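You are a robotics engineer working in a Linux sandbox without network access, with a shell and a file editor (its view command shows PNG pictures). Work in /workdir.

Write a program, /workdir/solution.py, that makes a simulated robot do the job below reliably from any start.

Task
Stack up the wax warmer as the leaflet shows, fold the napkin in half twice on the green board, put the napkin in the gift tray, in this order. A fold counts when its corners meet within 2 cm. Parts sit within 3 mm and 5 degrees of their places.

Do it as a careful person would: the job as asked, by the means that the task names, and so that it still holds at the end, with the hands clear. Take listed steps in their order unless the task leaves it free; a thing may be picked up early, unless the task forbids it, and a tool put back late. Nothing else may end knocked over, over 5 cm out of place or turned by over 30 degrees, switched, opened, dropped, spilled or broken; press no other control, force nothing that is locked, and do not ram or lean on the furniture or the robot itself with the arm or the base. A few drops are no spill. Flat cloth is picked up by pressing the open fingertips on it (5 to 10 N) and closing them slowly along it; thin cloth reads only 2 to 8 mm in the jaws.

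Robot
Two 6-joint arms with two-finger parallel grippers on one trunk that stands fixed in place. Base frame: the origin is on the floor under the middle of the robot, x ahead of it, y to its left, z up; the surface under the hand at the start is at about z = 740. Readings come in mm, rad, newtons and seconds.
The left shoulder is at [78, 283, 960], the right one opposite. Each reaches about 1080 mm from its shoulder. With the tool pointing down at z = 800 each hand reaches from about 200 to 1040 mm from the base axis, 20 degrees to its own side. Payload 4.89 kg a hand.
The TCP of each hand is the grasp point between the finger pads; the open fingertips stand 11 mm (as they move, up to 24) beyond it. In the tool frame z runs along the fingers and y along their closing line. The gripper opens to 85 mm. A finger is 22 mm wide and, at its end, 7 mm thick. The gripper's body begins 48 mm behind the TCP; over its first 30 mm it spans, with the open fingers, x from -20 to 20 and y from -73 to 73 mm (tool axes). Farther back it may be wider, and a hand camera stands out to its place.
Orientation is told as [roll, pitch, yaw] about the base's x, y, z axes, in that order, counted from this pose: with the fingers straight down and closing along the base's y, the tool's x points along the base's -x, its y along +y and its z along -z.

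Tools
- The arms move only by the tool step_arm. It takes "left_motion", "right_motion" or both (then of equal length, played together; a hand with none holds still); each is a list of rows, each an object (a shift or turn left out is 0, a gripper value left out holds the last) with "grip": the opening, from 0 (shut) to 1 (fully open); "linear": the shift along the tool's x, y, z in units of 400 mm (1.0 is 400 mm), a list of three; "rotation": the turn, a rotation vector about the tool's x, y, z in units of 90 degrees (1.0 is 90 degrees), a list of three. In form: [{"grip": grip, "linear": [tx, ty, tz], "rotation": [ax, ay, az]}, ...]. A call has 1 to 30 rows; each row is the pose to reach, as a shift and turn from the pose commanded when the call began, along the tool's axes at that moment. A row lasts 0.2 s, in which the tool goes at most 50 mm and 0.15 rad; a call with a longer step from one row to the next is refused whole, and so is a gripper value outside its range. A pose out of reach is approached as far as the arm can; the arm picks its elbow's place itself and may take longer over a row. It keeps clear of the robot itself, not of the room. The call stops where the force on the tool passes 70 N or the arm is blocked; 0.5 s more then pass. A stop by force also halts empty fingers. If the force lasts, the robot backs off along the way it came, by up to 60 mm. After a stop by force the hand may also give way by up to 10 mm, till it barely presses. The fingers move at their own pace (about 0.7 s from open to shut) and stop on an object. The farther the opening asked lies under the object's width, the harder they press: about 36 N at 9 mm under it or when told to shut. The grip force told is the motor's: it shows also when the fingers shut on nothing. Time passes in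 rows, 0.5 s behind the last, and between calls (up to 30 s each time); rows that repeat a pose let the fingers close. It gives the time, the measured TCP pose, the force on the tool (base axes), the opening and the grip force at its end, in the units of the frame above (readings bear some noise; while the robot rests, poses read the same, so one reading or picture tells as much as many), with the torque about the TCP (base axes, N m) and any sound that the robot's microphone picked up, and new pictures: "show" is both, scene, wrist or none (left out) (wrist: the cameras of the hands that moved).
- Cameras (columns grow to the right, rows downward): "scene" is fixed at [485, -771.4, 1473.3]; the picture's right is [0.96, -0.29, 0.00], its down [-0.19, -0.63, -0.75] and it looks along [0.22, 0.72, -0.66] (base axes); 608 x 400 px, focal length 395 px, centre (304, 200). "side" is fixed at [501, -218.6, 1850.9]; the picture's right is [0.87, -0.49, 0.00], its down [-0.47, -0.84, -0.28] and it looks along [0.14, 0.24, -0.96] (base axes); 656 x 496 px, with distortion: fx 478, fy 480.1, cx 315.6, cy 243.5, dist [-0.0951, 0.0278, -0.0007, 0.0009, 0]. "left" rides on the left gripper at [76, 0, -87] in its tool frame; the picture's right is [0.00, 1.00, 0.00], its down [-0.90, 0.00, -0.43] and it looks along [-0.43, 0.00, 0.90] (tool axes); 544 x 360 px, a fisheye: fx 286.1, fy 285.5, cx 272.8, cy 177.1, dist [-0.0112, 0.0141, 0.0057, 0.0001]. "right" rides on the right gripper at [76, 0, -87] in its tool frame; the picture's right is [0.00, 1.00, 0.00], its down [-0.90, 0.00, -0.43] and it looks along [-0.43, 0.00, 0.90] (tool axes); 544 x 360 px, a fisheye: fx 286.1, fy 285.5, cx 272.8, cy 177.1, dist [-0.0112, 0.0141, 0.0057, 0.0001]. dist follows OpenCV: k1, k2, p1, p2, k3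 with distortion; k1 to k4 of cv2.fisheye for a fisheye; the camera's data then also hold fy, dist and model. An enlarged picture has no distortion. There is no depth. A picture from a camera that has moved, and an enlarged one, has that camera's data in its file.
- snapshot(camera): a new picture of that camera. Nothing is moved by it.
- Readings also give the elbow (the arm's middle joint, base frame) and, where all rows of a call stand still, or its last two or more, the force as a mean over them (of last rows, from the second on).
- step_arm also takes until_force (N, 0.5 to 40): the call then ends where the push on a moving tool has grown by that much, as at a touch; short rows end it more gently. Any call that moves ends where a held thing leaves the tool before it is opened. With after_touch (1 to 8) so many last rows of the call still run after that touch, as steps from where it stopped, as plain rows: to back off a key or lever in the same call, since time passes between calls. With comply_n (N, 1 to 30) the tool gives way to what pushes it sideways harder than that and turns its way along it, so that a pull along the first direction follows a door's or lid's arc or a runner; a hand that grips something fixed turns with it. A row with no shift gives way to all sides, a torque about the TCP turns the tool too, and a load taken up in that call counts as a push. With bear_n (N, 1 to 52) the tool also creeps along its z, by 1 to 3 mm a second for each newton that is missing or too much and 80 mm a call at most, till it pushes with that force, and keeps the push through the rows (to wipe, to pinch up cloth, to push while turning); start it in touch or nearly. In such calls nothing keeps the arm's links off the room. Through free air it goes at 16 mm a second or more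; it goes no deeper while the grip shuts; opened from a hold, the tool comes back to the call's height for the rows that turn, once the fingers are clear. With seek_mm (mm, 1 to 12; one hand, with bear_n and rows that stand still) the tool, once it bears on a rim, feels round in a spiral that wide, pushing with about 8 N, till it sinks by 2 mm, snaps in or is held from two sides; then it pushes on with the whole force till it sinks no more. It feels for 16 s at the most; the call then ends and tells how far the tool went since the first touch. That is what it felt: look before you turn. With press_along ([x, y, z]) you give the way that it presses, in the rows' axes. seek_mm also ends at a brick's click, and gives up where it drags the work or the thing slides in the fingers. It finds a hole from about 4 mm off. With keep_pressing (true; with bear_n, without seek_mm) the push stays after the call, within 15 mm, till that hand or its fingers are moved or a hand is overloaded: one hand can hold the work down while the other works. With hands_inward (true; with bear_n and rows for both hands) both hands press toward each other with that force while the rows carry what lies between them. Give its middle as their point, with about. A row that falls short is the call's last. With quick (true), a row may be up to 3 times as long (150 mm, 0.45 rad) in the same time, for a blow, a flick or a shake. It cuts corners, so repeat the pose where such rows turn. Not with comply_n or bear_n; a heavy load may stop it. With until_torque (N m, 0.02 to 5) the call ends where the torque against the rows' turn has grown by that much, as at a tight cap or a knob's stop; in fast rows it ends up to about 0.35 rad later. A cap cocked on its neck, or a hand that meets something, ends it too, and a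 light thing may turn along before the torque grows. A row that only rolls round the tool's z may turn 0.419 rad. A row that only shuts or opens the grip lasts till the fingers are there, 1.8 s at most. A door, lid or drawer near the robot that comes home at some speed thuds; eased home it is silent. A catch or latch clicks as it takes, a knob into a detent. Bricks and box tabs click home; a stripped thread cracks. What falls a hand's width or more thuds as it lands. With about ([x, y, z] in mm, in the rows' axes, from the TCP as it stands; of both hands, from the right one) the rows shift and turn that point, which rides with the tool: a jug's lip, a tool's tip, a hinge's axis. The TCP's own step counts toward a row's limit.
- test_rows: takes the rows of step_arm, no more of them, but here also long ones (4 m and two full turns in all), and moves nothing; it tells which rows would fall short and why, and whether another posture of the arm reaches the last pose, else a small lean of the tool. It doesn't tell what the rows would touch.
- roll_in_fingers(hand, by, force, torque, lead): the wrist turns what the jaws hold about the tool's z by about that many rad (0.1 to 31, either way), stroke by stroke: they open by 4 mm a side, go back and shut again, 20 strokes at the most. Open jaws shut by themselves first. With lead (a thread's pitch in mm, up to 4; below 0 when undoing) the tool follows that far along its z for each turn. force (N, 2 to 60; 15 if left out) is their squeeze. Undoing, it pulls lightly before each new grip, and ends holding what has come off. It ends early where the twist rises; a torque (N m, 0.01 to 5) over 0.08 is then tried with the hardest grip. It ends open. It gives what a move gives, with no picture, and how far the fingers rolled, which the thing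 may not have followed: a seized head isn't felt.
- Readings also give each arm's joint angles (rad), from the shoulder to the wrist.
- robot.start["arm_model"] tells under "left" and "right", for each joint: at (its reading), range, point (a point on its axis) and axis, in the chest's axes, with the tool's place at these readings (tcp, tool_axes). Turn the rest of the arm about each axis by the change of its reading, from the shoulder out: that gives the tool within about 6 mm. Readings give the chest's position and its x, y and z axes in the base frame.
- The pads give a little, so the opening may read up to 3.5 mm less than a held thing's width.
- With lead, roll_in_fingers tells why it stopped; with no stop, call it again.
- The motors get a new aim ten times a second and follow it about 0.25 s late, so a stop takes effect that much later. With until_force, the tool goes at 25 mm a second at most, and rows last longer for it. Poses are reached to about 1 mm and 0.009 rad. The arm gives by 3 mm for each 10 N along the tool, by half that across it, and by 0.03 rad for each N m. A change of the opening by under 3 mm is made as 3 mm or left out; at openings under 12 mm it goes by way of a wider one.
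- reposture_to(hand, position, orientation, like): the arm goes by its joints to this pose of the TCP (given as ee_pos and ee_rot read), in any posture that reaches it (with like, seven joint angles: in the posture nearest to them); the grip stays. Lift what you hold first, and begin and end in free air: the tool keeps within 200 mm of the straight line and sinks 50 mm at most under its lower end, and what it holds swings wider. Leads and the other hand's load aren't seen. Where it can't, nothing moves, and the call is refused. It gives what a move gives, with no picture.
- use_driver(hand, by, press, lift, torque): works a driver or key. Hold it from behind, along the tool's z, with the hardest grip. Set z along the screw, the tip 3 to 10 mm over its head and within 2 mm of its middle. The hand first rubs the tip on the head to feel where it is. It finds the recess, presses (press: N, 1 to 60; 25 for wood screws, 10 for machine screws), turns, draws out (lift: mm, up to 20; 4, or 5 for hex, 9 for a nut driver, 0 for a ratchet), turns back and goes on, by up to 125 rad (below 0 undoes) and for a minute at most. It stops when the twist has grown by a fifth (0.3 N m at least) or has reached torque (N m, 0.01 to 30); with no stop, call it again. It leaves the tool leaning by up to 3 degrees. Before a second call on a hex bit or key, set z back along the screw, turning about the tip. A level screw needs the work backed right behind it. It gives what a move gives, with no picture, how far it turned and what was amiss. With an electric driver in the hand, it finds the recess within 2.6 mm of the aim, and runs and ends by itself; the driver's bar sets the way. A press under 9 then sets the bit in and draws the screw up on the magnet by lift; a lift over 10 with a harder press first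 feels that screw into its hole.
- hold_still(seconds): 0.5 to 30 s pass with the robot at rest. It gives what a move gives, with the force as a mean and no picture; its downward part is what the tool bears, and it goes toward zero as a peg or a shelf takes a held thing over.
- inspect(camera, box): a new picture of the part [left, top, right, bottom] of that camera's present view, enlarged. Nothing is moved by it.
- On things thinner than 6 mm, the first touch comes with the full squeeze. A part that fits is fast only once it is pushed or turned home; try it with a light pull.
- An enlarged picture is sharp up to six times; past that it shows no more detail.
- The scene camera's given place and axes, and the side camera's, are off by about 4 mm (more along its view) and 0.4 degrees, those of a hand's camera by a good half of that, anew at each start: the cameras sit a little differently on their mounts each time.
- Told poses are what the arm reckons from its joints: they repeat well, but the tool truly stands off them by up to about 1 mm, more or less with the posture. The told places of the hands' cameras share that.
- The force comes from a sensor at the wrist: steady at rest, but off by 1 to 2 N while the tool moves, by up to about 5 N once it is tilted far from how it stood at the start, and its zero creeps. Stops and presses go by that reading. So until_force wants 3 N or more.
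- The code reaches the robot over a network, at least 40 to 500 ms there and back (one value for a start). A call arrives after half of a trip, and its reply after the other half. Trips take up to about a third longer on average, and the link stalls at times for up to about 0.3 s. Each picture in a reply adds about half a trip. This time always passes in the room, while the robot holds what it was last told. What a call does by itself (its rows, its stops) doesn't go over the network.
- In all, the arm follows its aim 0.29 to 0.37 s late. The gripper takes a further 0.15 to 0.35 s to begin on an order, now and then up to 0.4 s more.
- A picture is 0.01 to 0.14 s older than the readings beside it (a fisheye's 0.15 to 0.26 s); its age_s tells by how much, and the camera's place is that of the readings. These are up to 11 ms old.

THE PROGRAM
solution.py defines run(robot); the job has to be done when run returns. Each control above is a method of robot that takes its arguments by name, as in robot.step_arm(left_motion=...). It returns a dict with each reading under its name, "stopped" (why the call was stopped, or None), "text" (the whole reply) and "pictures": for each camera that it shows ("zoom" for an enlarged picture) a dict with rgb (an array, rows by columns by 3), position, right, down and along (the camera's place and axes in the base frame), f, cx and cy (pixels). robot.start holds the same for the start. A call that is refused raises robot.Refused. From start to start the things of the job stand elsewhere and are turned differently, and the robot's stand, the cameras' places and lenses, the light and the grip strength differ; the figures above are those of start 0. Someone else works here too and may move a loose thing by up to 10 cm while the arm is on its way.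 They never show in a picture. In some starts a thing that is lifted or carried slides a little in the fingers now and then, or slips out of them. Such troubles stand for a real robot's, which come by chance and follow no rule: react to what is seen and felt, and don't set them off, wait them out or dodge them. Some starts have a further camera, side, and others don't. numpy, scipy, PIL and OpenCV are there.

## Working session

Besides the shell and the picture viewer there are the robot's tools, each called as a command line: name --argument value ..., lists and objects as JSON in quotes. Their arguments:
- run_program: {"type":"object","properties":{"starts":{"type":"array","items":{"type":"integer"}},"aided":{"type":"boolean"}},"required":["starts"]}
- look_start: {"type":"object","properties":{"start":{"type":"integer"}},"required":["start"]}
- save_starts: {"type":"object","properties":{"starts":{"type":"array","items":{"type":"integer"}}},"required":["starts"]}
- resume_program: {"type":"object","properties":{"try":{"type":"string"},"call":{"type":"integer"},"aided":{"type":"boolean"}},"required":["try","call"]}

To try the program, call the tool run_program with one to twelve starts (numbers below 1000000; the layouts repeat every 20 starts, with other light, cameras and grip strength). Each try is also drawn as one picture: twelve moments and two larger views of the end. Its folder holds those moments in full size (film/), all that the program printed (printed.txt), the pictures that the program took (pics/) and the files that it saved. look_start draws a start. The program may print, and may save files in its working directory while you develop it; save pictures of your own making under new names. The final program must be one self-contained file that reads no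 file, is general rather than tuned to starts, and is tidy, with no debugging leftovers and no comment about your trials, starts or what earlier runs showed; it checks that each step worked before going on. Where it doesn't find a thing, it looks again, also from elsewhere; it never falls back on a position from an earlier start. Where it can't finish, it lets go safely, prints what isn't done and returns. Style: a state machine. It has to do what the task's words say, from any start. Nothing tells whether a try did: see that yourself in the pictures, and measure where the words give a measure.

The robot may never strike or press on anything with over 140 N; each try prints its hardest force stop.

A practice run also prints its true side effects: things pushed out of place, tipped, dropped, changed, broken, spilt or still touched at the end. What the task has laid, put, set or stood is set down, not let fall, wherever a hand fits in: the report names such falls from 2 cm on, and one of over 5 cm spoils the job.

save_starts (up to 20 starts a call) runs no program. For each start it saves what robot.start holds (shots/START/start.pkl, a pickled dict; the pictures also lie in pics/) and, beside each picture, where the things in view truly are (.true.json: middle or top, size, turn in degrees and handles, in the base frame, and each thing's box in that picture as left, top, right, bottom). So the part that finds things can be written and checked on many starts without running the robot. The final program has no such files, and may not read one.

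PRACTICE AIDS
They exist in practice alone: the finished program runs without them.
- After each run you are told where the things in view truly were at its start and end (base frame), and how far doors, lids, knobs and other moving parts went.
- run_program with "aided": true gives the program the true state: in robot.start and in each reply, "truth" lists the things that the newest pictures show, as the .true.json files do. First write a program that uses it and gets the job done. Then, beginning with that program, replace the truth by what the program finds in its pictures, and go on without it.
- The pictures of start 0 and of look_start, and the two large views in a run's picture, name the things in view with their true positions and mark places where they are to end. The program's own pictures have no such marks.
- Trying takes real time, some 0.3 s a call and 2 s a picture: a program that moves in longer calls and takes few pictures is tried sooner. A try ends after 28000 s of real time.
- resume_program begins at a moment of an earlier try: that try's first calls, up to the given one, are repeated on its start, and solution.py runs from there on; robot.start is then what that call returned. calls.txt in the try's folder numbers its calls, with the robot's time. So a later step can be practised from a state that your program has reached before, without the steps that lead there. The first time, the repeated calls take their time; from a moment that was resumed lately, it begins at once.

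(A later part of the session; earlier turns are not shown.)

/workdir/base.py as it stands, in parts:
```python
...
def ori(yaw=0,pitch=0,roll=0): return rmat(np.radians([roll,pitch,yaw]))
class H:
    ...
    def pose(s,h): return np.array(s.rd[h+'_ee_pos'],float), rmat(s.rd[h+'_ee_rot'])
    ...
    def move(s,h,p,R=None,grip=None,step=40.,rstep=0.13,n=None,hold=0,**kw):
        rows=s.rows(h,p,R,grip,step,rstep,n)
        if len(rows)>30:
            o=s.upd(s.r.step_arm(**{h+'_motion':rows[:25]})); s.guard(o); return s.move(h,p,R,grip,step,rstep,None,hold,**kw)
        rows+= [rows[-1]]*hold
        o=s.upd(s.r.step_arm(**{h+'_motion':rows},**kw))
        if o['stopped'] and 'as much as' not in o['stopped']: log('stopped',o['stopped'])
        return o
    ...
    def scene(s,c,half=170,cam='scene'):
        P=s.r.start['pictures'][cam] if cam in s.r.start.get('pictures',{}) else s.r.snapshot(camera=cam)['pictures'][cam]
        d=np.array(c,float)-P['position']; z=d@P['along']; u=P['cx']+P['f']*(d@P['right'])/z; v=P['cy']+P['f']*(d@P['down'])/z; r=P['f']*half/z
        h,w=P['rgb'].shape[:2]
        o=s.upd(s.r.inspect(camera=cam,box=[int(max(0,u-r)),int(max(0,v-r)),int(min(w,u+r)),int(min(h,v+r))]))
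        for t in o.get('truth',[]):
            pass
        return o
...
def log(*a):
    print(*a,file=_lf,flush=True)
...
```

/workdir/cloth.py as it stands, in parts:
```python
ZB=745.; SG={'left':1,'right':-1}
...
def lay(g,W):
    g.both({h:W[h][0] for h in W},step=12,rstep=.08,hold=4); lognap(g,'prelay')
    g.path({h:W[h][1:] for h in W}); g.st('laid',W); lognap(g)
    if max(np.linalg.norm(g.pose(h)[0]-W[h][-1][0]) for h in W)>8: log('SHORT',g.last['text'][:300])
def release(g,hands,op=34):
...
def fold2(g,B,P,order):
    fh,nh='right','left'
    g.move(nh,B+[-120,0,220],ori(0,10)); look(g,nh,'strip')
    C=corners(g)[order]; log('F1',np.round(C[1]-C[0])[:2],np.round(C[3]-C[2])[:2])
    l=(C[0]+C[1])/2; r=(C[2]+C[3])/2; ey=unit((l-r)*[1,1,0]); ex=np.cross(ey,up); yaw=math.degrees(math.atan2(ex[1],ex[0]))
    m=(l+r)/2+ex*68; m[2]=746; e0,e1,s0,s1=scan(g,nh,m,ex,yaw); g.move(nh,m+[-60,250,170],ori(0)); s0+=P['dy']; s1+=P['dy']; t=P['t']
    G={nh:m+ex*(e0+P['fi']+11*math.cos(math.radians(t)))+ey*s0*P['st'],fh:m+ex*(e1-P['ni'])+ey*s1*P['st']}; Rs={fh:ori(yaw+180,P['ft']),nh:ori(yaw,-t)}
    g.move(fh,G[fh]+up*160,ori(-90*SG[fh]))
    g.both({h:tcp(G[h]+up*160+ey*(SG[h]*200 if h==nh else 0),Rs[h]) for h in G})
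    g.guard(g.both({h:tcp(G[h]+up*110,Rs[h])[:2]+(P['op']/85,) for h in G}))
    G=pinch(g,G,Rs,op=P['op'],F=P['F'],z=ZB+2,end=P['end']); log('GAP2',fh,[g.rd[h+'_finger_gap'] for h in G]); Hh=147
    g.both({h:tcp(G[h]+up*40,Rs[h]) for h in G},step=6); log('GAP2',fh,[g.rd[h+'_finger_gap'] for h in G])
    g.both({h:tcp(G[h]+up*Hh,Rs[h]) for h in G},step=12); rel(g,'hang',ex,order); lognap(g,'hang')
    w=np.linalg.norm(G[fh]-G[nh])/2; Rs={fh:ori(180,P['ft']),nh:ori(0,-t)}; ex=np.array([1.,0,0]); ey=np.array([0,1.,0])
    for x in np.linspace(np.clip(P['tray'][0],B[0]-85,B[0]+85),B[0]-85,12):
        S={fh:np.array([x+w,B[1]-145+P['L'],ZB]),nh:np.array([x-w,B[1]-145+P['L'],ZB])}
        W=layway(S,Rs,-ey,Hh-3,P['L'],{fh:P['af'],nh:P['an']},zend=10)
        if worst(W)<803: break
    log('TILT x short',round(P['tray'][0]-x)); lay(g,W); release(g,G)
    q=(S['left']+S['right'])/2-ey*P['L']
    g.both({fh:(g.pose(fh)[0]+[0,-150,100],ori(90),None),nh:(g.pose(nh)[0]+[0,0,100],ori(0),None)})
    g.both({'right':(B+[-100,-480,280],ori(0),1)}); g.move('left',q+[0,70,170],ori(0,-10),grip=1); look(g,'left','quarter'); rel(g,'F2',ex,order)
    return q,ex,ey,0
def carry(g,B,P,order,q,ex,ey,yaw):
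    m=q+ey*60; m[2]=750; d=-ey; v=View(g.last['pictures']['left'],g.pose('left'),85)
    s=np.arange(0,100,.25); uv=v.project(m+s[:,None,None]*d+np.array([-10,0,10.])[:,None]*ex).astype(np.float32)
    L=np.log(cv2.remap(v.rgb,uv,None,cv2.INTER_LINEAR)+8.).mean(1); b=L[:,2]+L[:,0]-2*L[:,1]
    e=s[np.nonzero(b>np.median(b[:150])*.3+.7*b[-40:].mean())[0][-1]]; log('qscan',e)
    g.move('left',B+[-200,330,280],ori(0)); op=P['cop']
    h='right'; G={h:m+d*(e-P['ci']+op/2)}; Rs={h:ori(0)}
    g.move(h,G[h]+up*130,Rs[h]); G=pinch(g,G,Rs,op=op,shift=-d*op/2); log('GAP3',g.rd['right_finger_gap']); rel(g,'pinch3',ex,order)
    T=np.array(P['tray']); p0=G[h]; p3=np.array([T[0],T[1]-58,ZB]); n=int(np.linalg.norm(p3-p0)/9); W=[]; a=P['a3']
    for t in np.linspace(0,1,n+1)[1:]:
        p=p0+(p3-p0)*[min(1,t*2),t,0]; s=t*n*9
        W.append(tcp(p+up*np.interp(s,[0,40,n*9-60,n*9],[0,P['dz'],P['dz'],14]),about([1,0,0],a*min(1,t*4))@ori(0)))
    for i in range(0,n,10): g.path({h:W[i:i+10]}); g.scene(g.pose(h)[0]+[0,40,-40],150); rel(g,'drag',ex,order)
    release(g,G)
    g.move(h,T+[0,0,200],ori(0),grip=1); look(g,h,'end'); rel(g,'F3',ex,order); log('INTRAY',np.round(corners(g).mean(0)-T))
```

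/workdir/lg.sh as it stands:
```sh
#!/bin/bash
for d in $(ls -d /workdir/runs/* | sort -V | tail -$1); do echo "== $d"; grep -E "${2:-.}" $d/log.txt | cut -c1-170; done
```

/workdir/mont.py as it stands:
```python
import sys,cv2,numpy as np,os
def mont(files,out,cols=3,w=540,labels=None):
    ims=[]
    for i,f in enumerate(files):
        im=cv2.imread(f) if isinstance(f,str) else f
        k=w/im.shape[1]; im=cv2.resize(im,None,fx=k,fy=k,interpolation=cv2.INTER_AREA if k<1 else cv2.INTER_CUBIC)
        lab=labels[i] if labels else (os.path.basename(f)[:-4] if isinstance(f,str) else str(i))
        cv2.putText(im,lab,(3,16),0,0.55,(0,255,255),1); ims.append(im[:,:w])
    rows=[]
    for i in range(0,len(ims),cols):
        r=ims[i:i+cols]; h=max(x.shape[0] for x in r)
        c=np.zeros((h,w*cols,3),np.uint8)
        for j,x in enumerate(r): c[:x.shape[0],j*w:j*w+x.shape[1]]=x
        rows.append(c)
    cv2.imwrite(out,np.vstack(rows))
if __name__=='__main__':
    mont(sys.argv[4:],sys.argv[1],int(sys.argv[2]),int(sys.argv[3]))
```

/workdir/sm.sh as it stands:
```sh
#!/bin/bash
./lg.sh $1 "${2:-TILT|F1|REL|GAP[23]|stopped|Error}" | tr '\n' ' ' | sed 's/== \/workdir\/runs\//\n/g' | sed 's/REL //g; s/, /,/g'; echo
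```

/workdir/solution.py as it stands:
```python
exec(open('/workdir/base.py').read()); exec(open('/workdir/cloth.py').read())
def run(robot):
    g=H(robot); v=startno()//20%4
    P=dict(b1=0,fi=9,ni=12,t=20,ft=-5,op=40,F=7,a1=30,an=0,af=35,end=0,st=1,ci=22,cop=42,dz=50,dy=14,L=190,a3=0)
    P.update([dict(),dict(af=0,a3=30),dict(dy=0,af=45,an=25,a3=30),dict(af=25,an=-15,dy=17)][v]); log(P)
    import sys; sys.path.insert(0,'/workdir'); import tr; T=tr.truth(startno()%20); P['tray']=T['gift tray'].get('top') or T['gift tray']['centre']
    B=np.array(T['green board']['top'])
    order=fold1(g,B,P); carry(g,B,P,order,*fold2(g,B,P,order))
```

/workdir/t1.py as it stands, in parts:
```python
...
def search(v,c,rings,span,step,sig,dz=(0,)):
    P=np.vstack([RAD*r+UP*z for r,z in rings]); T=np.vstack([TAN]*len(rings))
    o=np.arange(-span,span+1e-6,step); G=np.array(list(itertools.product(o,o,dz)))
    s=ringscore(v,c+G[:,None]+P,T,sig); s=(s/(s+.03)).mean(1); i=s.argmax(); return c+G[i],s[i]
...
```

run_program --starts '[561,562,585,587,606,610,629,638]' --aided true

```text
start 561: the program ran to its end; ended at 163 s after 71 calls; force stops 0; side effects: none; picture: runs/024_start561/film.png
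truly, at the start (base frame, mm): warmer foot middle [736.0, 329.0, 750.0], turned 72.0 degrees; tealight cup middle [767.0, 620.0, 749.0], turned 41.0 degrees; tealight middle [591.0, 537.0, 756.0], turned -24.0 degrees; warmer sleeve middle [611.0, 356.0, 775.0], turned 21.0 degrees; copper collar middle [894.0, 340.0, 749.0], turned 63.0 degrees; melting dish middle [899.0, 557.0, 750.0], turned 68.0 degrees; wax tart middle [640.0, 441.0, 748.0], turned -170.0 degrees; pierced dome middle [812.0, 477.0, 760.0], turned 91.0 degrees; napkin middle [730.0, 75.0, 744.0], its own corners [[581.0, 217.0, 745.0], [587.0, -64.0, 745.0], [871.0, -62.0, 745.0], [864.0, 219.0, 745.0]], 100% lying open; green board top [710.0, 80.0, 744.0], turned -90.0 degrees; gift tray top [674.0, -235.0, 745.0], turned -93.0 degrees; gift tray middle [674.0, -235.0, 751.0], turned -93.0 degrees; wax tablet middle [705.0, 820.0, 789.0], turned -82.0 degrees; folded class t-shirt middle [752.0, 827.0, 771.0], turned -89.0 degrees; folded class t-shirt middle [744.0, 819.0, 750.0], turned -91.0 degrees
truly, at the end (base frame, mm): warmer foot middle [736.0, 329.0, 750.0], turned 72.0 degrees; tealight cup middle [767.0, 620.0, 749.0], turned 41.0 degrees; tealight middle [591.0, 537.0, 756.0], turned -24.0 degrees; warmer sleeve middle [611.0, 356.0, 775.0], turned 21.0 degrees; copper collar middle [894.0, 340.0, 749.0], turned 63.0 degrees; melting dish middle [899.0, 557.0, 750.0], turned 68.0 degrees; wax tart middle [640.0, 441.0, 748.0], turned -170.0 degrees; pierced dome middle [812.0, 477.0, 760.0], turned 91.0 degrees; napkin middle [672.0, -240.0, 748.0], its own corners [[594.0, -187.0, 747.0], [606.0, -167.0, 746.0], [610.0, -162.0, 746.0], [603.0, -187.0, 747.0]], 29% lying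 open; green board top [710.0, 80.0, 744.0], turned -90.0 degrees; gift tray top [674.0, -235.0, 745.0], turned -93.0 degrees; gift tray middle [674.0, -235.0, 751.0], turned -93.0 degrees

start 562: the program ran to its end; ended at 174 s after 73 calls; force stops 0; side effects: none; picture: runs/024_start562/film.png
truly, at the start (base frame, mm): warmer foot middle [743.0, 181.0, 750.0], turned 16.0 degrees; tealight cup middle [598.0, 156.0, 749.0], turned 165.0 degrees; tealight middle [848.0, 404.0, 756.0], turned -18.0 degrees; warmer sleeve middle [710.0, 287.0, 775.0], turned -91.0 degrees; copper collar middle [896.0, 222.0, 749.0], turned 101.0 degrees; melting dish middle [928.0, 312.0, 750.0], turned 38.0 degrees; wax tart middle [628.0, 260.0, 748.0], turned 148.0 degrees; pierced dome middle [624.0, 411.0, 760.0], turned 13.0 degrees; napkin middle [749.0, -82.0, 744.0], its own corners [[588.0, 46.0, 745.0], [619.0, -233.0, 745.0], [902.0, -206.0, 745.0], [870.0, 74.0, 745.0]], 100% lying open; green board top [760.0, -70.0, 744.0], turned -90.0 degrees; gift tray top [684.0, -377.0, 745.0], turned -92.0 degrees; gift tray middle [684.0, -377.0, 751.0], turned -92.0 degrees; wax tablet middle [755.0, 670.0, 789.0], turned -82.0 degrees; folded class t-shirt middle [802.0, 677.0, 771.0], turned -89.0 degrees; folded class t-shirt middle [794.0, 669.0, 750.0], turned -91.0 degrees
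truly, at the end (base frame, mm): warmer foot middle [743.0, 181.0, 750.0], turned 16.0 degrees; tealight cup middle [598.0, 156.0, 749.0], turned 165.0 degrees; tealight middle [848.0, 404.0, 756.0], turned -18.0 degrees; warmer sleeve middle [710.0, 287.0, 775.0], turned -91.0 degrees; copper collar middle [896.0, 222.0, 749.0], turned 101.0 degrees; melting dish middle [928.0, 312.0, 750.0], turned 38.0 degrees; wax tart middle [628.0, 260.0, 748.0], turned 148.0 degrees; pierced dome middle [624.0, 411.0, 760.0], turned 13.0 degrees; napkin middle [691.0, -68.0, 758.0], its own corners [[612.0, -64.0, 745.0], [622.0, -61.0, 745.0], [621.0, -59.0, 746.0], [630.0, -59.0, 747.0]], 18% lying open; green board top [760.0, -70.0, 744.0], turned -90.0 degrees; gift tray top [687.0, -377.0, 745.0], turned -90.0 degrees; gift tray middle [687.0, -377.0, 751.0], turned -90.0 degrees

start 585: the program ran to its end; ended at 170 s after 70 calls; force stops 0; side effects: none; picture: runs/024_start585/film.png
truly, at the start (base frame, mm): warmer foot middle [593.0, 191.0, 750.0], turned -23.0 degrees; tealight cup middle [488.0, 136.0, 749.0], turned 76.0 degrees; tealight middle [547.0, 314.0, 756.0], turned 45.0 degrees; warmer sleeve middle [652.0, 431.0, 775.0], turned 28.0 degrees; copper collar middle [773.0, 224.0, 749.0], turned -44.0 degrees; melting dish middle [819.0, 115.0, 750.0], turned -3.0 degrees; wax tart middle [730.0, 115.0, 748.0], turned -89.0 degrees; pierced dome middle [810.0, 401.0, 760.0], turned -162.0 degrees; napkin middle [630.0, -131.0, 744.0], its own corners [[488.0, 18.0, 745.0], [481.0, -263.0, 745.0], [764.0, -275.0, 745.0], [771.0, 6.0, 745.0]], 100% lying open; green board top [660.0, -120.0, 744.0], turned -90.0 degrees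; gift tray top [609.0, -428.0, 745.0], turned -96.0 degrees; wax tablet middle [655.0, 620.0, 789.0], turned -82.0 degrees; gift tray middle [609.0, -428.0, 751.0], turned -96.0 degrees; folded class t-shirt middle [702.0, 627.0, 771.0], turned -89.0 degrees; folded class t-shirt middle [694.0, 619.0, 750.0], turned -91.0 degrees; warmer leaflet middle [1022.0, 144.0, 873.0], turned -93.0 degrees
truly, at the end (base frame, mm): warmer foot middle [593.0, 191.0, 750.0], turned -23.0 degrees; tealight cup middle [488.0, 136.0, 749.0], turned 76.0 degrees; tealight middle [547.0, 314.0, 756.0], turned 45.0 degrees; warmer sleeve middle [652.0, 431.0, 775.0], turned 28.0 degrees; copper collar middle [773.0, 224.0, 749.0], turned -44.0 degrees; melting dish middle [819.0, 115.0, 750.0], turned -3.0 degrees; wax tart middle [730.0, 115.0, 748.0], turned -89.0 degrees; pierced dome middle [810.0, 401.0, 760.0], turned -162.0 degrees; napkin middle [610.0, -201.0, 747.0], its own corners [[533.0, -146.0, 747.0], [541.0, -130.0, 745.0], [542.0, -125.0, 745.0], [542.0, -146.0, 747.0]], 28% lying open; green board top [660.0, -120.0, 744.0], turned -90.0 degrees; gift tray top [621.0, -411.0, 745.0], turned -90.0 degrees; gift tray middle [621.0, -411.0, 751.0], turned -90.0 degrees

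start 587: the program ran to its end; ended at 176 s after 71 calls; force stops 0; side effects: none; picture: runs/024_start587/film.png
truly, at the start (base frame, mm): warmer foot middle [636.0, 286.0, 750.0], turned -152.0 degrees; tealight cup middle [746.0, 153.0, 749.0], turned -97.0 degrees; tealight middle [785.0, 236.0, 756.0], turned 50.0 degrees; warmer sleeve middle [760.0, 330.0, 775.0], turned -53.0 degrees; copper collar middle [746.0, 481.0, 749.0], turned 53.0 degrees; melting dish middle [876.0, 267.0, 750.0], turned 101.0 degrees; wax tart middle [632.0, 447.0, 748.0], turned -145.0 degrees; pierced dome middle [875.0, 364.0, 760.0], turned 10.0 degrees; napkin middle [780.0, -79.0, 744.0], its own corners [[626.0, 58.0, 745.0], [642.0, -222.0, 745.0], [925.0, -212.0, 745.0], [909.0, 69.0, 745.0]], 100% lying open; green board top [760.0, -70.0, 744.0], turned -90.0 degrees; gift tray top [787.0, -393.0, 745.0], turned -84.0 degrees; wax tablet middle [755.0, 670.0, 789.0], turned -82.0 degrees
truly, at the end (base frame, mm): warmer foot middle [636.0, 286.0, 750.0], turned -152.0 degrees; tealight cup middle [746.0, 153.0, 749.0], turned -97.0 degrees; tealight middle [785.0, 236.0, 756.0], turned 50.0 degrees; warmer sleeve middle [760.0, 330.0, 775.0], turned -53.0 degrees; copper collar middle [746.0, 481.0, 749.0], turned 53.0 degrees; melting dish middle [876.0, 267.0, 750.0], turned 101.0 degrees; wax tart middle [632.0, 447.0, 748.0], turned -145.0 degrees; pierced dome middle [875.0, 364.0, 760.0], turned 10.0 degrees; napkin middle [789.0, -398.0, 748.0], its own corners [[726.0, -331.0, 749.0], [707.0, -338.0, 746.0], [719.0, -323.0, 746.0], [742.0, -329.0, 748.0]], 29% lying open; green board top [760.0, -70.0, 744.0], turned -90.0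 degrees; gift tray top [787.0, -393.0, 745.0], turned -84.0 degrees; gift tray middle [787.0, -393.0, 751.0], turned -84.0 degrees

start 606: the program ran to its end; ended at 167 s after 74 calls; force stops 0; side effects: none; picture: runs/024_start606/film.png
truly, at the start (base frame, mm): warmer foot middle [709.0, 308.0, 750.0], turned -37.0 degrees; tealight cup middle [599.0, 502.0, 749.0], turned -176.0 degrees; tealight middle [584.0, 269.0, 756.0], turned 93.0 degrees; warmer sleeve middle [700.0, 556.0, 775.0], turned -8.0 degrees; copper collar middle [850.0, 349.0, 749.0], turned -26.0 degrees; melting dish middle [605.0, 421.0, 750.0], turned -99.0 degrees; wax tart middle [778.0, 411.0, 748.0], turned 89.0 degrees; pierced dome middle [831.0, 536.0, 760.0], turned 85.0 degrees; napkin middle [736.0, 24.0, 744.0], its own corners [[586.0, 165.0, 745.0], [594.0, -116.0, 745.0], [878.0, -112.0, 745.0], [869.0, 169.0, 745.0]], 100% lying open; green board top [710.0, 30.0, 744.0], turned -90.0 degrees; gift tray top [684.0, -283.0, 745.0], turned -83.0 degrees; gift tray middle [684.0, -283.0, 751.0], turned -83.0 degrees
truly, at the end (base frame, mm): warmer foot middle [709.0, 308.0, 750.0], turned -37.0 degrees; tealight cup middle [599.0, 502.0, 749.0], turned -176.0 degrees; tealight middle [584.0, 269.0, 756.0], turned 93.0 degrees; warmer sleeve middle [700.0, 556.0, 775.0], turned -8.0 degrees; copper collar middle [850.0, 349.0, 749.0], turned -26.0 degrees; melting dish middle [605.0, 421.0, 750.0], turned -99.0 degrees; wax tart middle [778.0, 411.0, 748.0], turned 89.0 degrees; pierced dome middle [831.0, 536.0, 760.0], turned 85.0 degrees; napkin middle [679.0, -31.0, 748.0], its own corners [[601.0, 45.0, 745.0], [613.0, 23.0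, 745.0], [621.0, 32.0, 745.0], [614.0, 45.0, 745.0]], 28% lying open; green board top [710.0, 30.0, 744.0], turned -90.0 degrees; gift tray top [668.0, -273.0, 745.0], turned -90.0 degrees; gift tray middle [668.0, -273.0, 751.0], turned -90.0 degrees

start 610: the program ran to its end; ended at 157 s after 70 calls; force stops 0; side effects: none; picture: runs/024_start610/film.png
truly, at the start (base frame, mm): warmer foot middle [633.0, 242.0, 750.0], turned 112.0 degrees; tealight cup middle [524.0, 439.0, 749.0], turned -129.0 degrees; tealight middle [470.0, 275.0, 756.0], turned 38.0 degrees; warmer sleeve middle [775.0, 291.0, 775.0], turned -74.0 degrees; copper collar middle [683.0, 357.0, 749.0], turned -85.0 degrees; melting dish middle [802.0, 190.0, 750.0], turned 80.0 degrees; wax tart middle [647.0, 528.0, 748.0], turned 32.0 degrees; pierced dome middle [782.0, 395.0, 760.0], turned -149.0 degrees; napkin middle [598.0, -9.0, 744.0], its own corners [[453.0, 138.0, 745.0], [451.0, -144.0, 745.0], [735.0, -151.0, 745.0], [736.0, 131.0, 745.0]], 100% lying open; green board top [610.0, -20.0, 744.0], turned -90.0 degrees; gift tray top [586.0, -322.0, 745.0], turned -87.0 degrees; gift tray middle [586.0, -322.0, 751.0], turned -87.0 degrees; wax tablet middle [605.0, 720.0, 789.0], turned -82.0 degrees; folded class t-shirt middle [652.0, 727.0, 771.0], turned -89.0 degrees; folded class t-shirt middle [644.0, 719.0, 750.0], turned -91.0 degrees
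truly, at the end (base frame, mm): warmer foot middle [633.0, 242.0, 750.0], turned 112.0 degrees; tealight cup middle [524.0, 439.0, 749.0], turned -129.0 degrees; tealight middle [470.0, 275.0, 756.0], turned 38.0 degrees; warmer sleeve middle [775.0, 291.0, 775.0], turned -74.0 degrees; copper collar middle [683.0, 357.0, 749.0], turned -85.0 degrees; melting dish middle [802.0, 190.0, 750.0], turned 80.0 degrees; wax tart middle [647.0, 528.0, 748.0], turned 32.0 degrees; pierced dome middle [782.0, 395.0, 760.0], turned -149.0 degrees; napkin middle [591.0, -42.0, 756.0], its own corners [[517.0, -6.0, 745.0], [523.0, -31.0, 745.0], [530.0, -21.0, 745.0], [524.0, -7.0, 745.0]], 17% lying open; green board top [610.0, -20.0, 744.0], turned -90.0 degrees; gift tray top [581.0, -309.0, 745.0], turned -90.0 degrees; gift tray middle [581.0, -309.0, 751.0], turned -90.0 degrees

start 629: the program ran to its end; ended at 172 s after 68 calls; force stops 0; side effects: none; picture: runs/024_start629/film.png
truly, at the start (base frame, mm): warmer foot middle [758.0, 332.0, 750.0], turned -146.0 degrees; tealight cup middle [597.0, 308.0, 749.0], turned -103.0 degrees; tealight middle [688.0, 456.0, 756.0], turned -16.0 degrees; warmer sleeve middle [623.0, 563.0, 775.0], turned -122.0 degrees; copper collar middle [879.0, 326.0, 749.0], turned 35.0 degrees; melting dish middle [920.0, 452.0, 750.0], turned -92.0 degrees; wax tart middle [628.0, 374.0, 748.0], turned 144.0 degrees; pierced dome middle [803.0, 498.0, 760.0], turned 72.0 degrees; napkin middle [762.0, 63.0, 744.0], its own corners [[623.0, 215.0, 745.0], [610.0, -66.0, 745.0], [893.0, -84.0, 745.0], [906.0, 198.0, 745.0]], 100% lying open; green board top [760.0, 80.0, 744.0], turned -90.0 degrees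; gift tray top [696.0, -245.0, 745.0], turned -94.0 degrees; gift tray middle [696.0, -245.0, 751.0], turned -94.0 degrees
truly, at the end (base frame, mm): warmer foot middle [758.0, 332.0, 750.0], turned -146.0 degrees; tealight cup middle [597.0, 308.0, 749.0], turned -103.0 degrees; tealight middle [688.0, 456.0, 756.0], turned -16.0 degrees; warmer sleeve middle [623.0, 563.0, 775.0], turned -122.0 degrees; copper collar middle [879.0, 326.0, 749.0], turned 35.0 degrees; melting dish middle [920.0, 452.0, 750.0], turned -92.0 degrees; wax tart middle [628.0, 374.0, 748.0], turned 144.0 degrees; pierced dome middle [803.0, 498.0, 760.0], turned 72.0 degrees; napkin middle [698.0, -245.0, 748.0], its own corners [[621.0, -190.0, 747.0], [632.0, -169.0, 746.0], [638.0, -166.0, 746.0], [630.0, -190.0, 748.0]], 30% lying open; green board top [760.0, 80.0, 744.0], turned -90.0 degrees; gift tray top [696.0, -245.0, 745.0], turned -94.0 degrees; gift tray middle [696.0, -245.0, 751.0], turned -94.0 degrees

start 638: the program ran to its end; ended at 170 s after 73 calls; force stops 0; side effects: none; picture: runs/024_start638/film.png
truly, at the start (base frame, mm): warmer foot middle [787.0, 152.0, 750.0], turned -175.0 degrees; tealight cup middle [673.0, 221.0, 749.0], turned -147.0 degrees; tealight middle [641.0, 112.0, 756.0], turned -147.0 degrees; warmer sleeve middle [771.0, 295.0, 775.0], turned -40.0 degrees; copper collar middle [903.0, 151.0, 749.0], turned 38.0 degrees; melting dish middle [876.0, 260.0, 750.0], turned -8.0 degrees; wax tart middle [644.0, 378.0, 748.0], turned 50.0 degrees; pierced dome middle [782.0, 400.0, 760.0], turned -101.0 degrees; napkin middle [784.0, -141.0, 744.0], its own corners [[636.0, 3.0, 745.0], [640.0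, -279.0, 745.0], [923.0, -280.0, 745.0], [920.0, 1.0, 745.0]], 100% lying open; green board top [760.0, -120.0, 744.0], turned -90.0 degrees; gift tray top [781.0, -430.0, 745.0], turned -95.0 degrees; gift tray middle [781.0, -430.0, 751.0], turned -95.0 degrees
truly, at the end (base frame, mm): warmer foot middle [787.0, 152.0, 750.0], turned -175.0 degrees; tealight cup middle [673.0, 221.0, 749.0], turned -147.0 degrees; tealight middle [641.0, 112.0, 756.0], turned -147.0 degrees; warmer sleeve middle [771.0, 295.0, 775.0], turned -40.0 degrees; copper collar middle [903.0, 151.0, 749.0], turned 38.0 degrees; melting dish middle [876.0, 260.0, 750.0], turned -8.0 degrees; wax tart middle [644.0, 378.0, 748.0], turned 50.0 degrees; pierced dome middle [782.0, 400.0, 760.0], turned -101.0 degrees; napkin middle [791.0, -113.0, 754.0], its own corners [[702.0, -100.0, 745.0], [720.0, -124.0, 745.0], [725.0, -96.0, 745.0], [715.0, -103.0, 745.0]], 20% lying open; green board top [760.0, -120.0, 744.0], turned -90.0 degrees; gift tray top [788.0, -427.0, 745.0], turned -90.0 degrees; gift tray middle [788.0, -427.0, 751.0], turned -90.0 degrees
```

```bash
cd /workdir; ./sm.sh 8 'TILT|F1|REL|GAP[23]|stopped|Error|SHORT'; F=""; for d in runs/024*; do F="$F $(ls $d/pics/*_left.png | tail -1) $(ls $d/pics/*_right.png | tail -1)"; done; python3 mont.py view/a.png 4 400 $F
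```

```text
024_start561 TILT 30 F1 [-4.  2.] [0. 3.] GAP2 right [4.1,4.9] GAP2 right [3.5,4.1] hang [(-7,8),(8,-5),(1,-8)] max 19 TILT x short 0 F2 [(-7,1),(5,26),(0,17)] max 27 GAP3 6.8 pinch3 [(-7,0),(6,26),(1,17)] max 29 drag [(-7,1),(6,26),(1,18)] max 28 drag [(-8,0),(6,18),(2,14)] max 22 drag [(-9,0),(7,25),(3,20)] max 29 F3 [(-9,0),(7,25),(3,20)] max 29 
024_start562 TILT 30 F1 [-4.  3.] [1. 3.] GAP2 right [2.5,2.5] GAP2 right [2.5,2.5] hang [(-13,3),(-4,-24),(-5,-28)] max 32 TILT x short 0 SHORT clock: 116.9 F2 [(-18,-5),(-9,0),(-8,-2)] max 18 GAP3 0.0 pinch3 [(-18,-5),(-9,0),(-8,-2)] max 18 drag [(-18,-5),(-9,0),(-8,-2)] max 18 drag [(-18,-5),(-9,0),(-8,-2)] max 18 drag [(-18,-5),(-9,0),(-8,-2)] max 18 F3 [(-18,-5),(-9,0),(-8,-2)] max 18 
024_start585 TILT 30 F1 [-4.  3.] [1. 4.] GAP2 right [2.8,2.5] GAP2 right [2.5,2.5] hang [(-10,2),(0,-23),(0,-24)] max 27 TILT x short 0 SHORT clock: 117.1 F2 [(-9,0),(0,20),(-1,16)] max 21 GAP3 26.0 pinch3 [(-9,-1),(0,20),(-1,15)] max 22 drag [(-9,0),(0,21),(-1,16)] max 22 drag [(-9,0),(0,21),(-1,16)] max 22 drag [(-9,0),(0,21),(-1,16)] max 22 F3 [(-9,0),(0,21),(-1,16)] max 22 
024_start587 TILT 30 F1 [-6.  3.] [1. 2.] GAP2 right [7.2,4.3] GAP2 right [2.9,4.0] hang [(-7,2),(-25,-22),(-27,-38)] max 46 TILT x short 20 F2 [(-10,1),(-20,-1),(-33,-24)] max 40 GAP3 5.9 pinch3 [(-13,-2),(-20,0),(-33,-21)] max 39 drag [(-14,-5),(-22,3),(-33,-16)] max 36 drag [(-15,-2),(-22,6),(-34,-8)] max 34 drag [(-16,-2),(-23,7),(-35,-8)] max 35 F3 [(-16,-2),(-23,6),(-35,-9)] max 36 
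024_start606 TILT 30 F1 [-4.  3.] [0. 4.] GAP2 right [6.5,2.5] GAP2 right [3.1,2.5] hang [(-9,8),(8,-18),(-1,-15)] max 31 TILT x short 0 SHORT clock: 109.9 F2 [(-13,0),(7,-13),(-1,-22)] max 25 GAP3 0.0 pinch3 [(-13,0),(7,-13),(-1,-22)] max 25 drag [(-13,0),(7,-13),(-1,-22)] max 25 drag [(-13,0),(7,-13),(-1,-22)] max 25 drag [(-13,0),(7,-13),(-1,-22)] max 25 F3 [(-13,0),(7,-13),(-1,-22)] max 25 
024_start610 TILT 30 F1 [-4.  3.] [0. 4.] GAP2 right [6.1,2.3] GAP2 right [2.7,2.3] hang [(-9,5),(9,-13),(4,-16)] max 25 TILT x short 0 SHORT clock: 108.8 F2 [(-7,1),(6,-14),(-1,-24)] max 25 GAP3 0.0 pinch3 [(-7,1),(6,-14),(-1,-24)] max 25 drag [(-7,1),(6,-14),(-1,-24)] max 25 drag [(-7,1),(6,-14),(-1,-24)] max 25 drag [(-7,1),(6,-14),(-1,-24)] max 25 F3 [(-7,1),(6,-14),(-1,-24)] max 25 
024_start629 TILT 30 F1 [-3.  2.] [0. 4.] GAP2 right [2.9,2.3] GAP2 right [2.9,2.3] hang [(-8,1),(6,-17),(0,-19)] max 22 TILT x short 0 F2 [(-6,1),(7,24),(0,14)] max 26 GAP3 5.2 pinch3 [(-6,1),(7,24),(0,13)] max 26 drag [(-7,1),(7,24),(1,18)] max 26 drag [(-9,0),(6,16),(1,14)] max 21 drag [(-9,0),(8,24),(2,21)] max 29 F3 [(-9,0),(8,24),(2,21)] max 29 
024_start638 TILT 25 F1 [-5.  3.] [0. 4.] GAP2 right [5.6,2.3] GAP2 right [2.9,2.3] hang [(-4,7),(11,-6),(2,-3)] max 19 TILT x short 0 SHORT clock: 112.3 F2 [(-13,3),(10,7),(5,-21)] max 30 GAP3 0.0 pinch3 [(-13,3),(10,7),(5,-21)] max 30 drag [(-13,3),(10,7),(5,-21)] max 30 drag [(-13,3),(10,7),(5,-21)] max 30 drag [(-13,3),(10,7),(5,-21)] max 30 F3 [(-13,3),(10,7),(5,-21)] max 30 
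```

View /workdir/view/a.png

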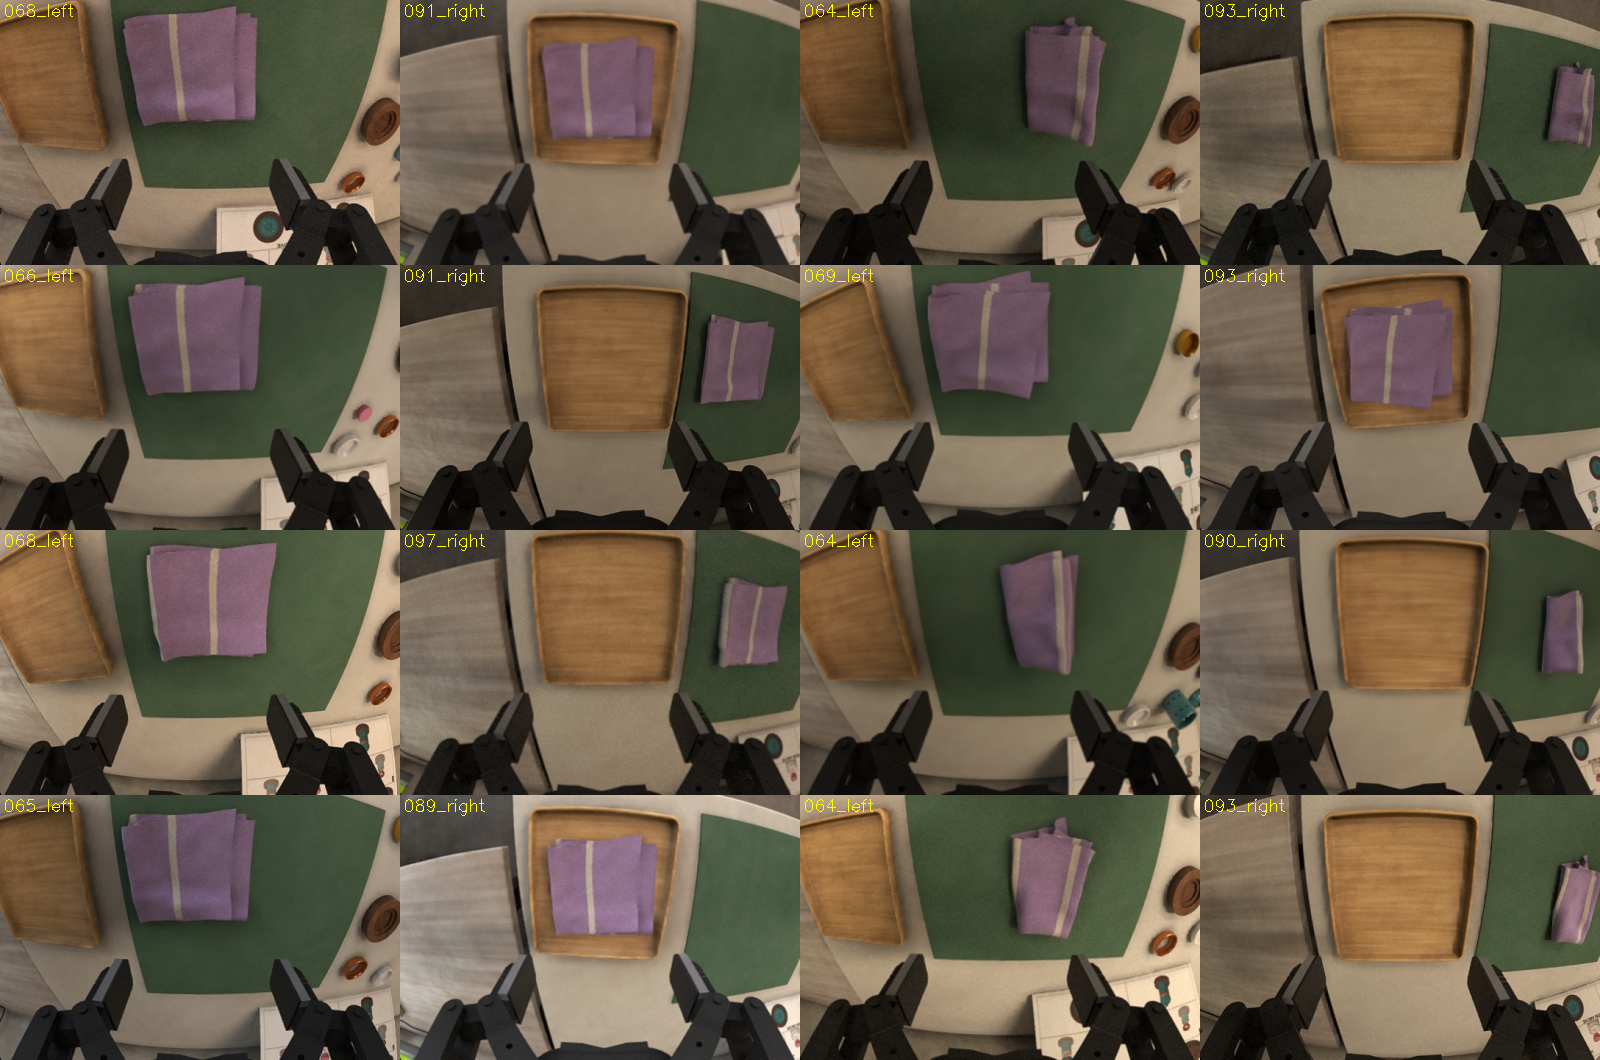

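```bash
cd /workdir && cat > t6.py <<'E'
import re,glob,sys,numpy as np
for d in sorted(glob.glob('runs/02[1-4]*')):
    L=open(d+'/log.txt').read().split('\n'); P=eval(L[0]); i=[k for k,l in enumerate(L) if l.startswith('shut')][1]
    g=lambda l: np.array(eval(re.search(r'\[\[.*?\]\]',l).group(0)),float)
    C0=g([l for l in L[:i] if 'nap free' in l][0]); C1=g(L[i+1]); H=eval('['+re.sub(r'\) \(','),(',L[i].split(' ',2)[2])+']'); near=min(H,key=lambda h:h[1][0]); far=max(H,key=lambda h:h[1][0])
    hang=g([l for l in L[i:] if 'nap hang' in l][0])
    print(d[-7:-8+4] if 0 else d[5:8],d[-3:],P.get('dy',0),P['fi'],P['t'],'aim',round(near[1][1]-C0[:,1].mean(),1),round(far[1][1]-C0[:,1].mean(),1),'dy',(C1-C0)[[0,3,1,2],1].astype(int).tolist(),'dx',(C1-C0)[[0,3,1,2],0].astype(int).tolist(),'hang z',(hang[[0,3,1,2],2]-hang[:,2].mean()).round().astype(int).tolist(),'gap',near[3],far[3])
E
python3 t6.py; grep -A28 SHORT runs/024_start610/log.txt | head -12 | cut -c1-150;  grep -h "^laid" runs/024*/log.txt | awk 'NR%2==0' | cut -c1-130
```

```text
021 321 0 4 26 aim -4.8 -8.8 dy [-18, -17, 21, 15] dx [-3, -4, -6, -4] hang z [-1, -2, 6, -2] gap 3.6 8.1
021 342 0 7 26 aim -5.0 -7.0 dy [-19, -17, 11, 12] dx [-2, -1, 3, 3] hang z [2, -1, 4, -4] gap 4.8 4.0
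021 365 0 1 14 aim -4.9 -7.8 dy [-18, -20, 9, 11] dx [2, -1, 5, 4] hang z [-1, -2, 4, -2] gap 2.6 2.0
021 387 0 4 26 aim -1.4 -4.2 dy [-16, -15, 13, 13] dx [-1, -4, 6, 2] hang z [2, -2, 2, -2] gap 2.3 8.2
022 401 0 4 20 aim -4.2 -9.5 dy [-16, -19, 7, 9] dx [3, 2, 14, 16] hang z [0, -2, 4, -3] gap 4.8 5.5
022 402 0 4 20 aim -5.2 -7.3 dy [-17, -18, 7, 14] dx [-2, -1, 7, 3] hang z [0, -2, 4, -2] gap 6.0 2.4
022 425 0 4 20 aim -4.8 -7.7 dy [-15, -16, 10, 15] dx [3, 3, 4, 1] hang z [1, -1, 3, -2] gap 5.9 2.4
022 427 0 4 20 aim -5.1 -8.3 dy [-16, -17, 9, 16] dx [2, 3, 2, 1] hang z [0, -1, 3, -1] gap 5.3 2.5
022 446 0 4 20 aim -4.2 -8.4 dy [-17, -20, 8, 15] dx [1, 3, 5, 5] hang z [0, -1, 4, -2] gap 2.4 2.4
022 450 0 4 20 aim -4.0 -6.2 dy [-17, -22, 7, 10] dx [1, 0, 11, 13] hang z [-2, 0, 4, -2] gap 2.8 1.6
022 469 0 4 20 aim -4.5 -7.5 dy [-16, -17, 8, 14] dx [1, 2, 6, 4] hang z [0, -2, 5, -2] gap 5.5 2.2
022 473 0 4 20 aim -5.6 -6.9 dy [-21, -20, 7, 7] dx [-5, -6, 15, 16] hang z [-2, -1, 5, -1] gap 2.3 7.2
023 481 0 8 20 aim -2.2 -5.2 dy [-13, -14, 12, 15] dx [2, 3, 1, 3] hang z [2, -4, 6, -4] gap 4.4 4.8
023 482 0 8 20 aim -6.4 -7.7 dy [-16, -17, 9, 15] dx [1, 1, 5, 2] hang z [0, -1, 4, -2] gap 6.8 5.6
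023 505 0 8 20 aim -4.4 -5.3 dy [-19, -17, 12, 14] dx [-3, -1, 2, 3] hang z [6, -10, 10, -6] gap 2.4 2.4
023 507 0 8 20 aim -4.7 -7.5 dy [-16, -16, 9, 14] dx [2, 2, 4, 1] hang z [2, -2, 4, -3] gap 6.8 2.3
023 526 0 8 20 aim -3.5 -5.6 dy [-16, -18, 16, 20] dx [1, 2, -3, -2] hang z [-1, -1, 3, 0] gap 2.7 1.5
023 530 0 8 20 aim -4.6 -6.8 dy [-17, -18, 18, 23] dx [-1, 1, -7, -7] hang z [-5, -5, 3, 8] gap 2.6 1.6
023 549 0 8 20 aim -4.5 -7.4 dy [-15, -17, 11, 15] dx [2, 1, 2, 2] hang z [0, -2, 4, -2] gap 6.6 2.7
023 553 0 8 20 aim -5.0 -7.8 dy [-19, -18, 20, 15] dx [-3, -1, -4, 1] hang z [-3, -5, 12, -5] gap 4.0 4.3
024 561 14 9 20 aim 10.0 8.2 dy [-17, -21, 10, 14] dx [-5, -4, 7, 6] hang z [14, 12, -9, -17] gap 4.1 4.9
024 562 14 9 20 aim 8.0 3.8 dy [-20, -18, 18, 26] dx [-1, 2, -6, -10] hang z [15, 9, -11, -12] gap 2.5 2.5
024 585 14 9 20 aim 9.8 6.0 dy [-17, -18, 11, 17] dx [1, 2, 3, 4] hang z [14, 11, -13, -13] gap 2.8 2.5
024 587 14 9 20 aim 7.5 6.0 dy [-6, -14, 16, 17] dx [10, 5, -3, -1] hang z [-2, -4, 10, -4] gap 7.2 4.3
024 606 0 9 20 aim -3.1 -6.4 dy [-14, -17, 10, 14] dx [2, 1, 5, 5] hang z [1, -3, 5, -4] gap 6.5 2.5
024 610 0 9 20 aim -6.0 -9.5 dy [-16, -18, 9, 15] dx [2, 3, 3, 2] hang z [2, -2, 4, -4] gap 6.1 2.3
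024 629 17 9 20 aim 13.6 10.6 dy [-13, -17, 16, 18] dx [-2, -1, 1, 1] hang z [15, 11, -9, -17] gap 2.9 2.3
024 638 17 9 20 aim 13.2 9.8 dy [-13, -16, 15, 17] dx [-2, -3, 2, 3] hang z [15, 11, -9, -18] gap 5.6 2.3
SHORT clock: 108.8
left_ee_pos: [521.2, -55.6, 876.8]
left_ee_rot: [0.464, -0.311, -0.15]
left_wrist_force: [-0.1, 0.1, -0.1]
left_wrist_torque: [-0.01, -0.11, 0.01]
left_finger_gap: 2.7
left_gripper_force: 32.3
left_joint angles: [0.789, 0.621, 0.0, 1.536, 2.103, 2.121, 0.728]
left_elbow: [229.1, 238.9, 
   nap free [[517, -6, 745], [523, -31, 745], [530, -21, 745], [524, -7, 745]] 805.0 0.17 d [25, 19, 12, 7, 24, 15]
REL F2 [(-7, 1), (6, -14), (-1, -24)] max 25
qscan 99.75
laid 115.0 ('r', [732.4, -76.5, 778.8], [0.6, 0.0, 2.5], 4.1, 3.0) ('l', [609.2, -65.3, 782.8], [1.3, 0.8, 0.8], 3.5, 20.8)
laid 116.9 ('r', [743.4, -76.5, 892.3], [0.2, 1.1, 0.6], 2.5, 30.7) ('l', [618.8, -72.1, 890.4], [-0.2, 0.1, -0.2], 2.5, 31.4)
laid 117.1 ('r', [669.6, -239.7, 800.2], [-0.2, 0.9, 0.9], 2.5, 38.1) ('l', [543.1, -249.4, 794.1], [-0.2, 1.0, 0.0], 2.5, 38.0)
laid 122.3 ('r', [823.5, -214.7, 779.8], [0.1, 0.2, 0.8], 4.0, 3.1) ('l', [704.0, -214.9, 780.8], [0.3, -0.2, 0.0], 2.3, 19.7)
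laid 109.9 ('r', [742.4, -43.3, 849.3], [0.7, 0.6, 0.4], 2.5, 27.2) ('l', [618.9, -45.1, 846.9], [-0.5, 0.0, -0.9], 2.8, 29.7)
laid 108.8 ('r', [644.1, -52.9, 877.7], [-0.8, 1.2, 0.7], 2.3, 33.2) ('l', [521.2, -55.6, 876.8], [-0.1, 0.1, -0.1], 2.7, 32.3)
laid 120.3 ('r', [755.2, -75.1, 780.0], [0.4, 0.0, 1.3], 2.3, 25.9) ('l', [630.8, -58.9, 781.4], [0.2, 0.9, -0.4], 2.9, 25.7)
laid 112.3 ('r', [839.7, -106.7, 901.2], [-0.4, -0.1, 0.1], 2.3, 32.4) ('l', [716.6, -101.4, 898.8], [-0.8, 0.6, 0.3], 2.9, 32.8)
```

```bash
cd /workdir && python3 - <<'E'
s=open('cloth.py').read()
s=s.replace("Rs={fh:ori(yaw+180,P['ft']),nh:ori(yaw,-t)}\n    g.move(fh,G[fh]+up*160,ori(-90*SG[fh]))","Rs={fh:ori(yaw,P['ft']),nh:ori(yaw,-t)}")
s=s.replace("Rs={fh:ori(180,P['ft'])","Rs={fh:ori(0,P['ft'])").replace("[0,-150,100],ori(90)","[0,-150,100],ori(0)")
s=s.replace("z=ZB+2,end=P['end'])","z=ZB+2,end=P['end'],show='wrist')")
s=s.replace("log('SHORT',g.last['text'][:300])","log('SHORT',g.last['text'][-300:].replace('\\n',' ')); raise RuntimeError('short')")
s=s.replace(" g.scene(g.pose(h)[0]+[0,40,-40],150);","")
open('cloth.py','w').write(s)
s=open('solution.py').read()
i=s.index("    P=dict"); j=s.index("    import sys")
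s=s[:i]+'''    P=dict(b1=0,fi=9,ni=12,t=24,ft=4,op=42,F=7,a1=30,an=30,af=30,end=0,st=1,ci=22,cop=42,dz=50,dy=0,L=190,a3=0)
    P.update([dict(),dict(an=45,af=45),dict(an=15,af=45),dict(an=45,af=15)][v]); log(P)
'''+s[j:]
open('solution.py','w').write(s)
E
```

```text
(no output)
```

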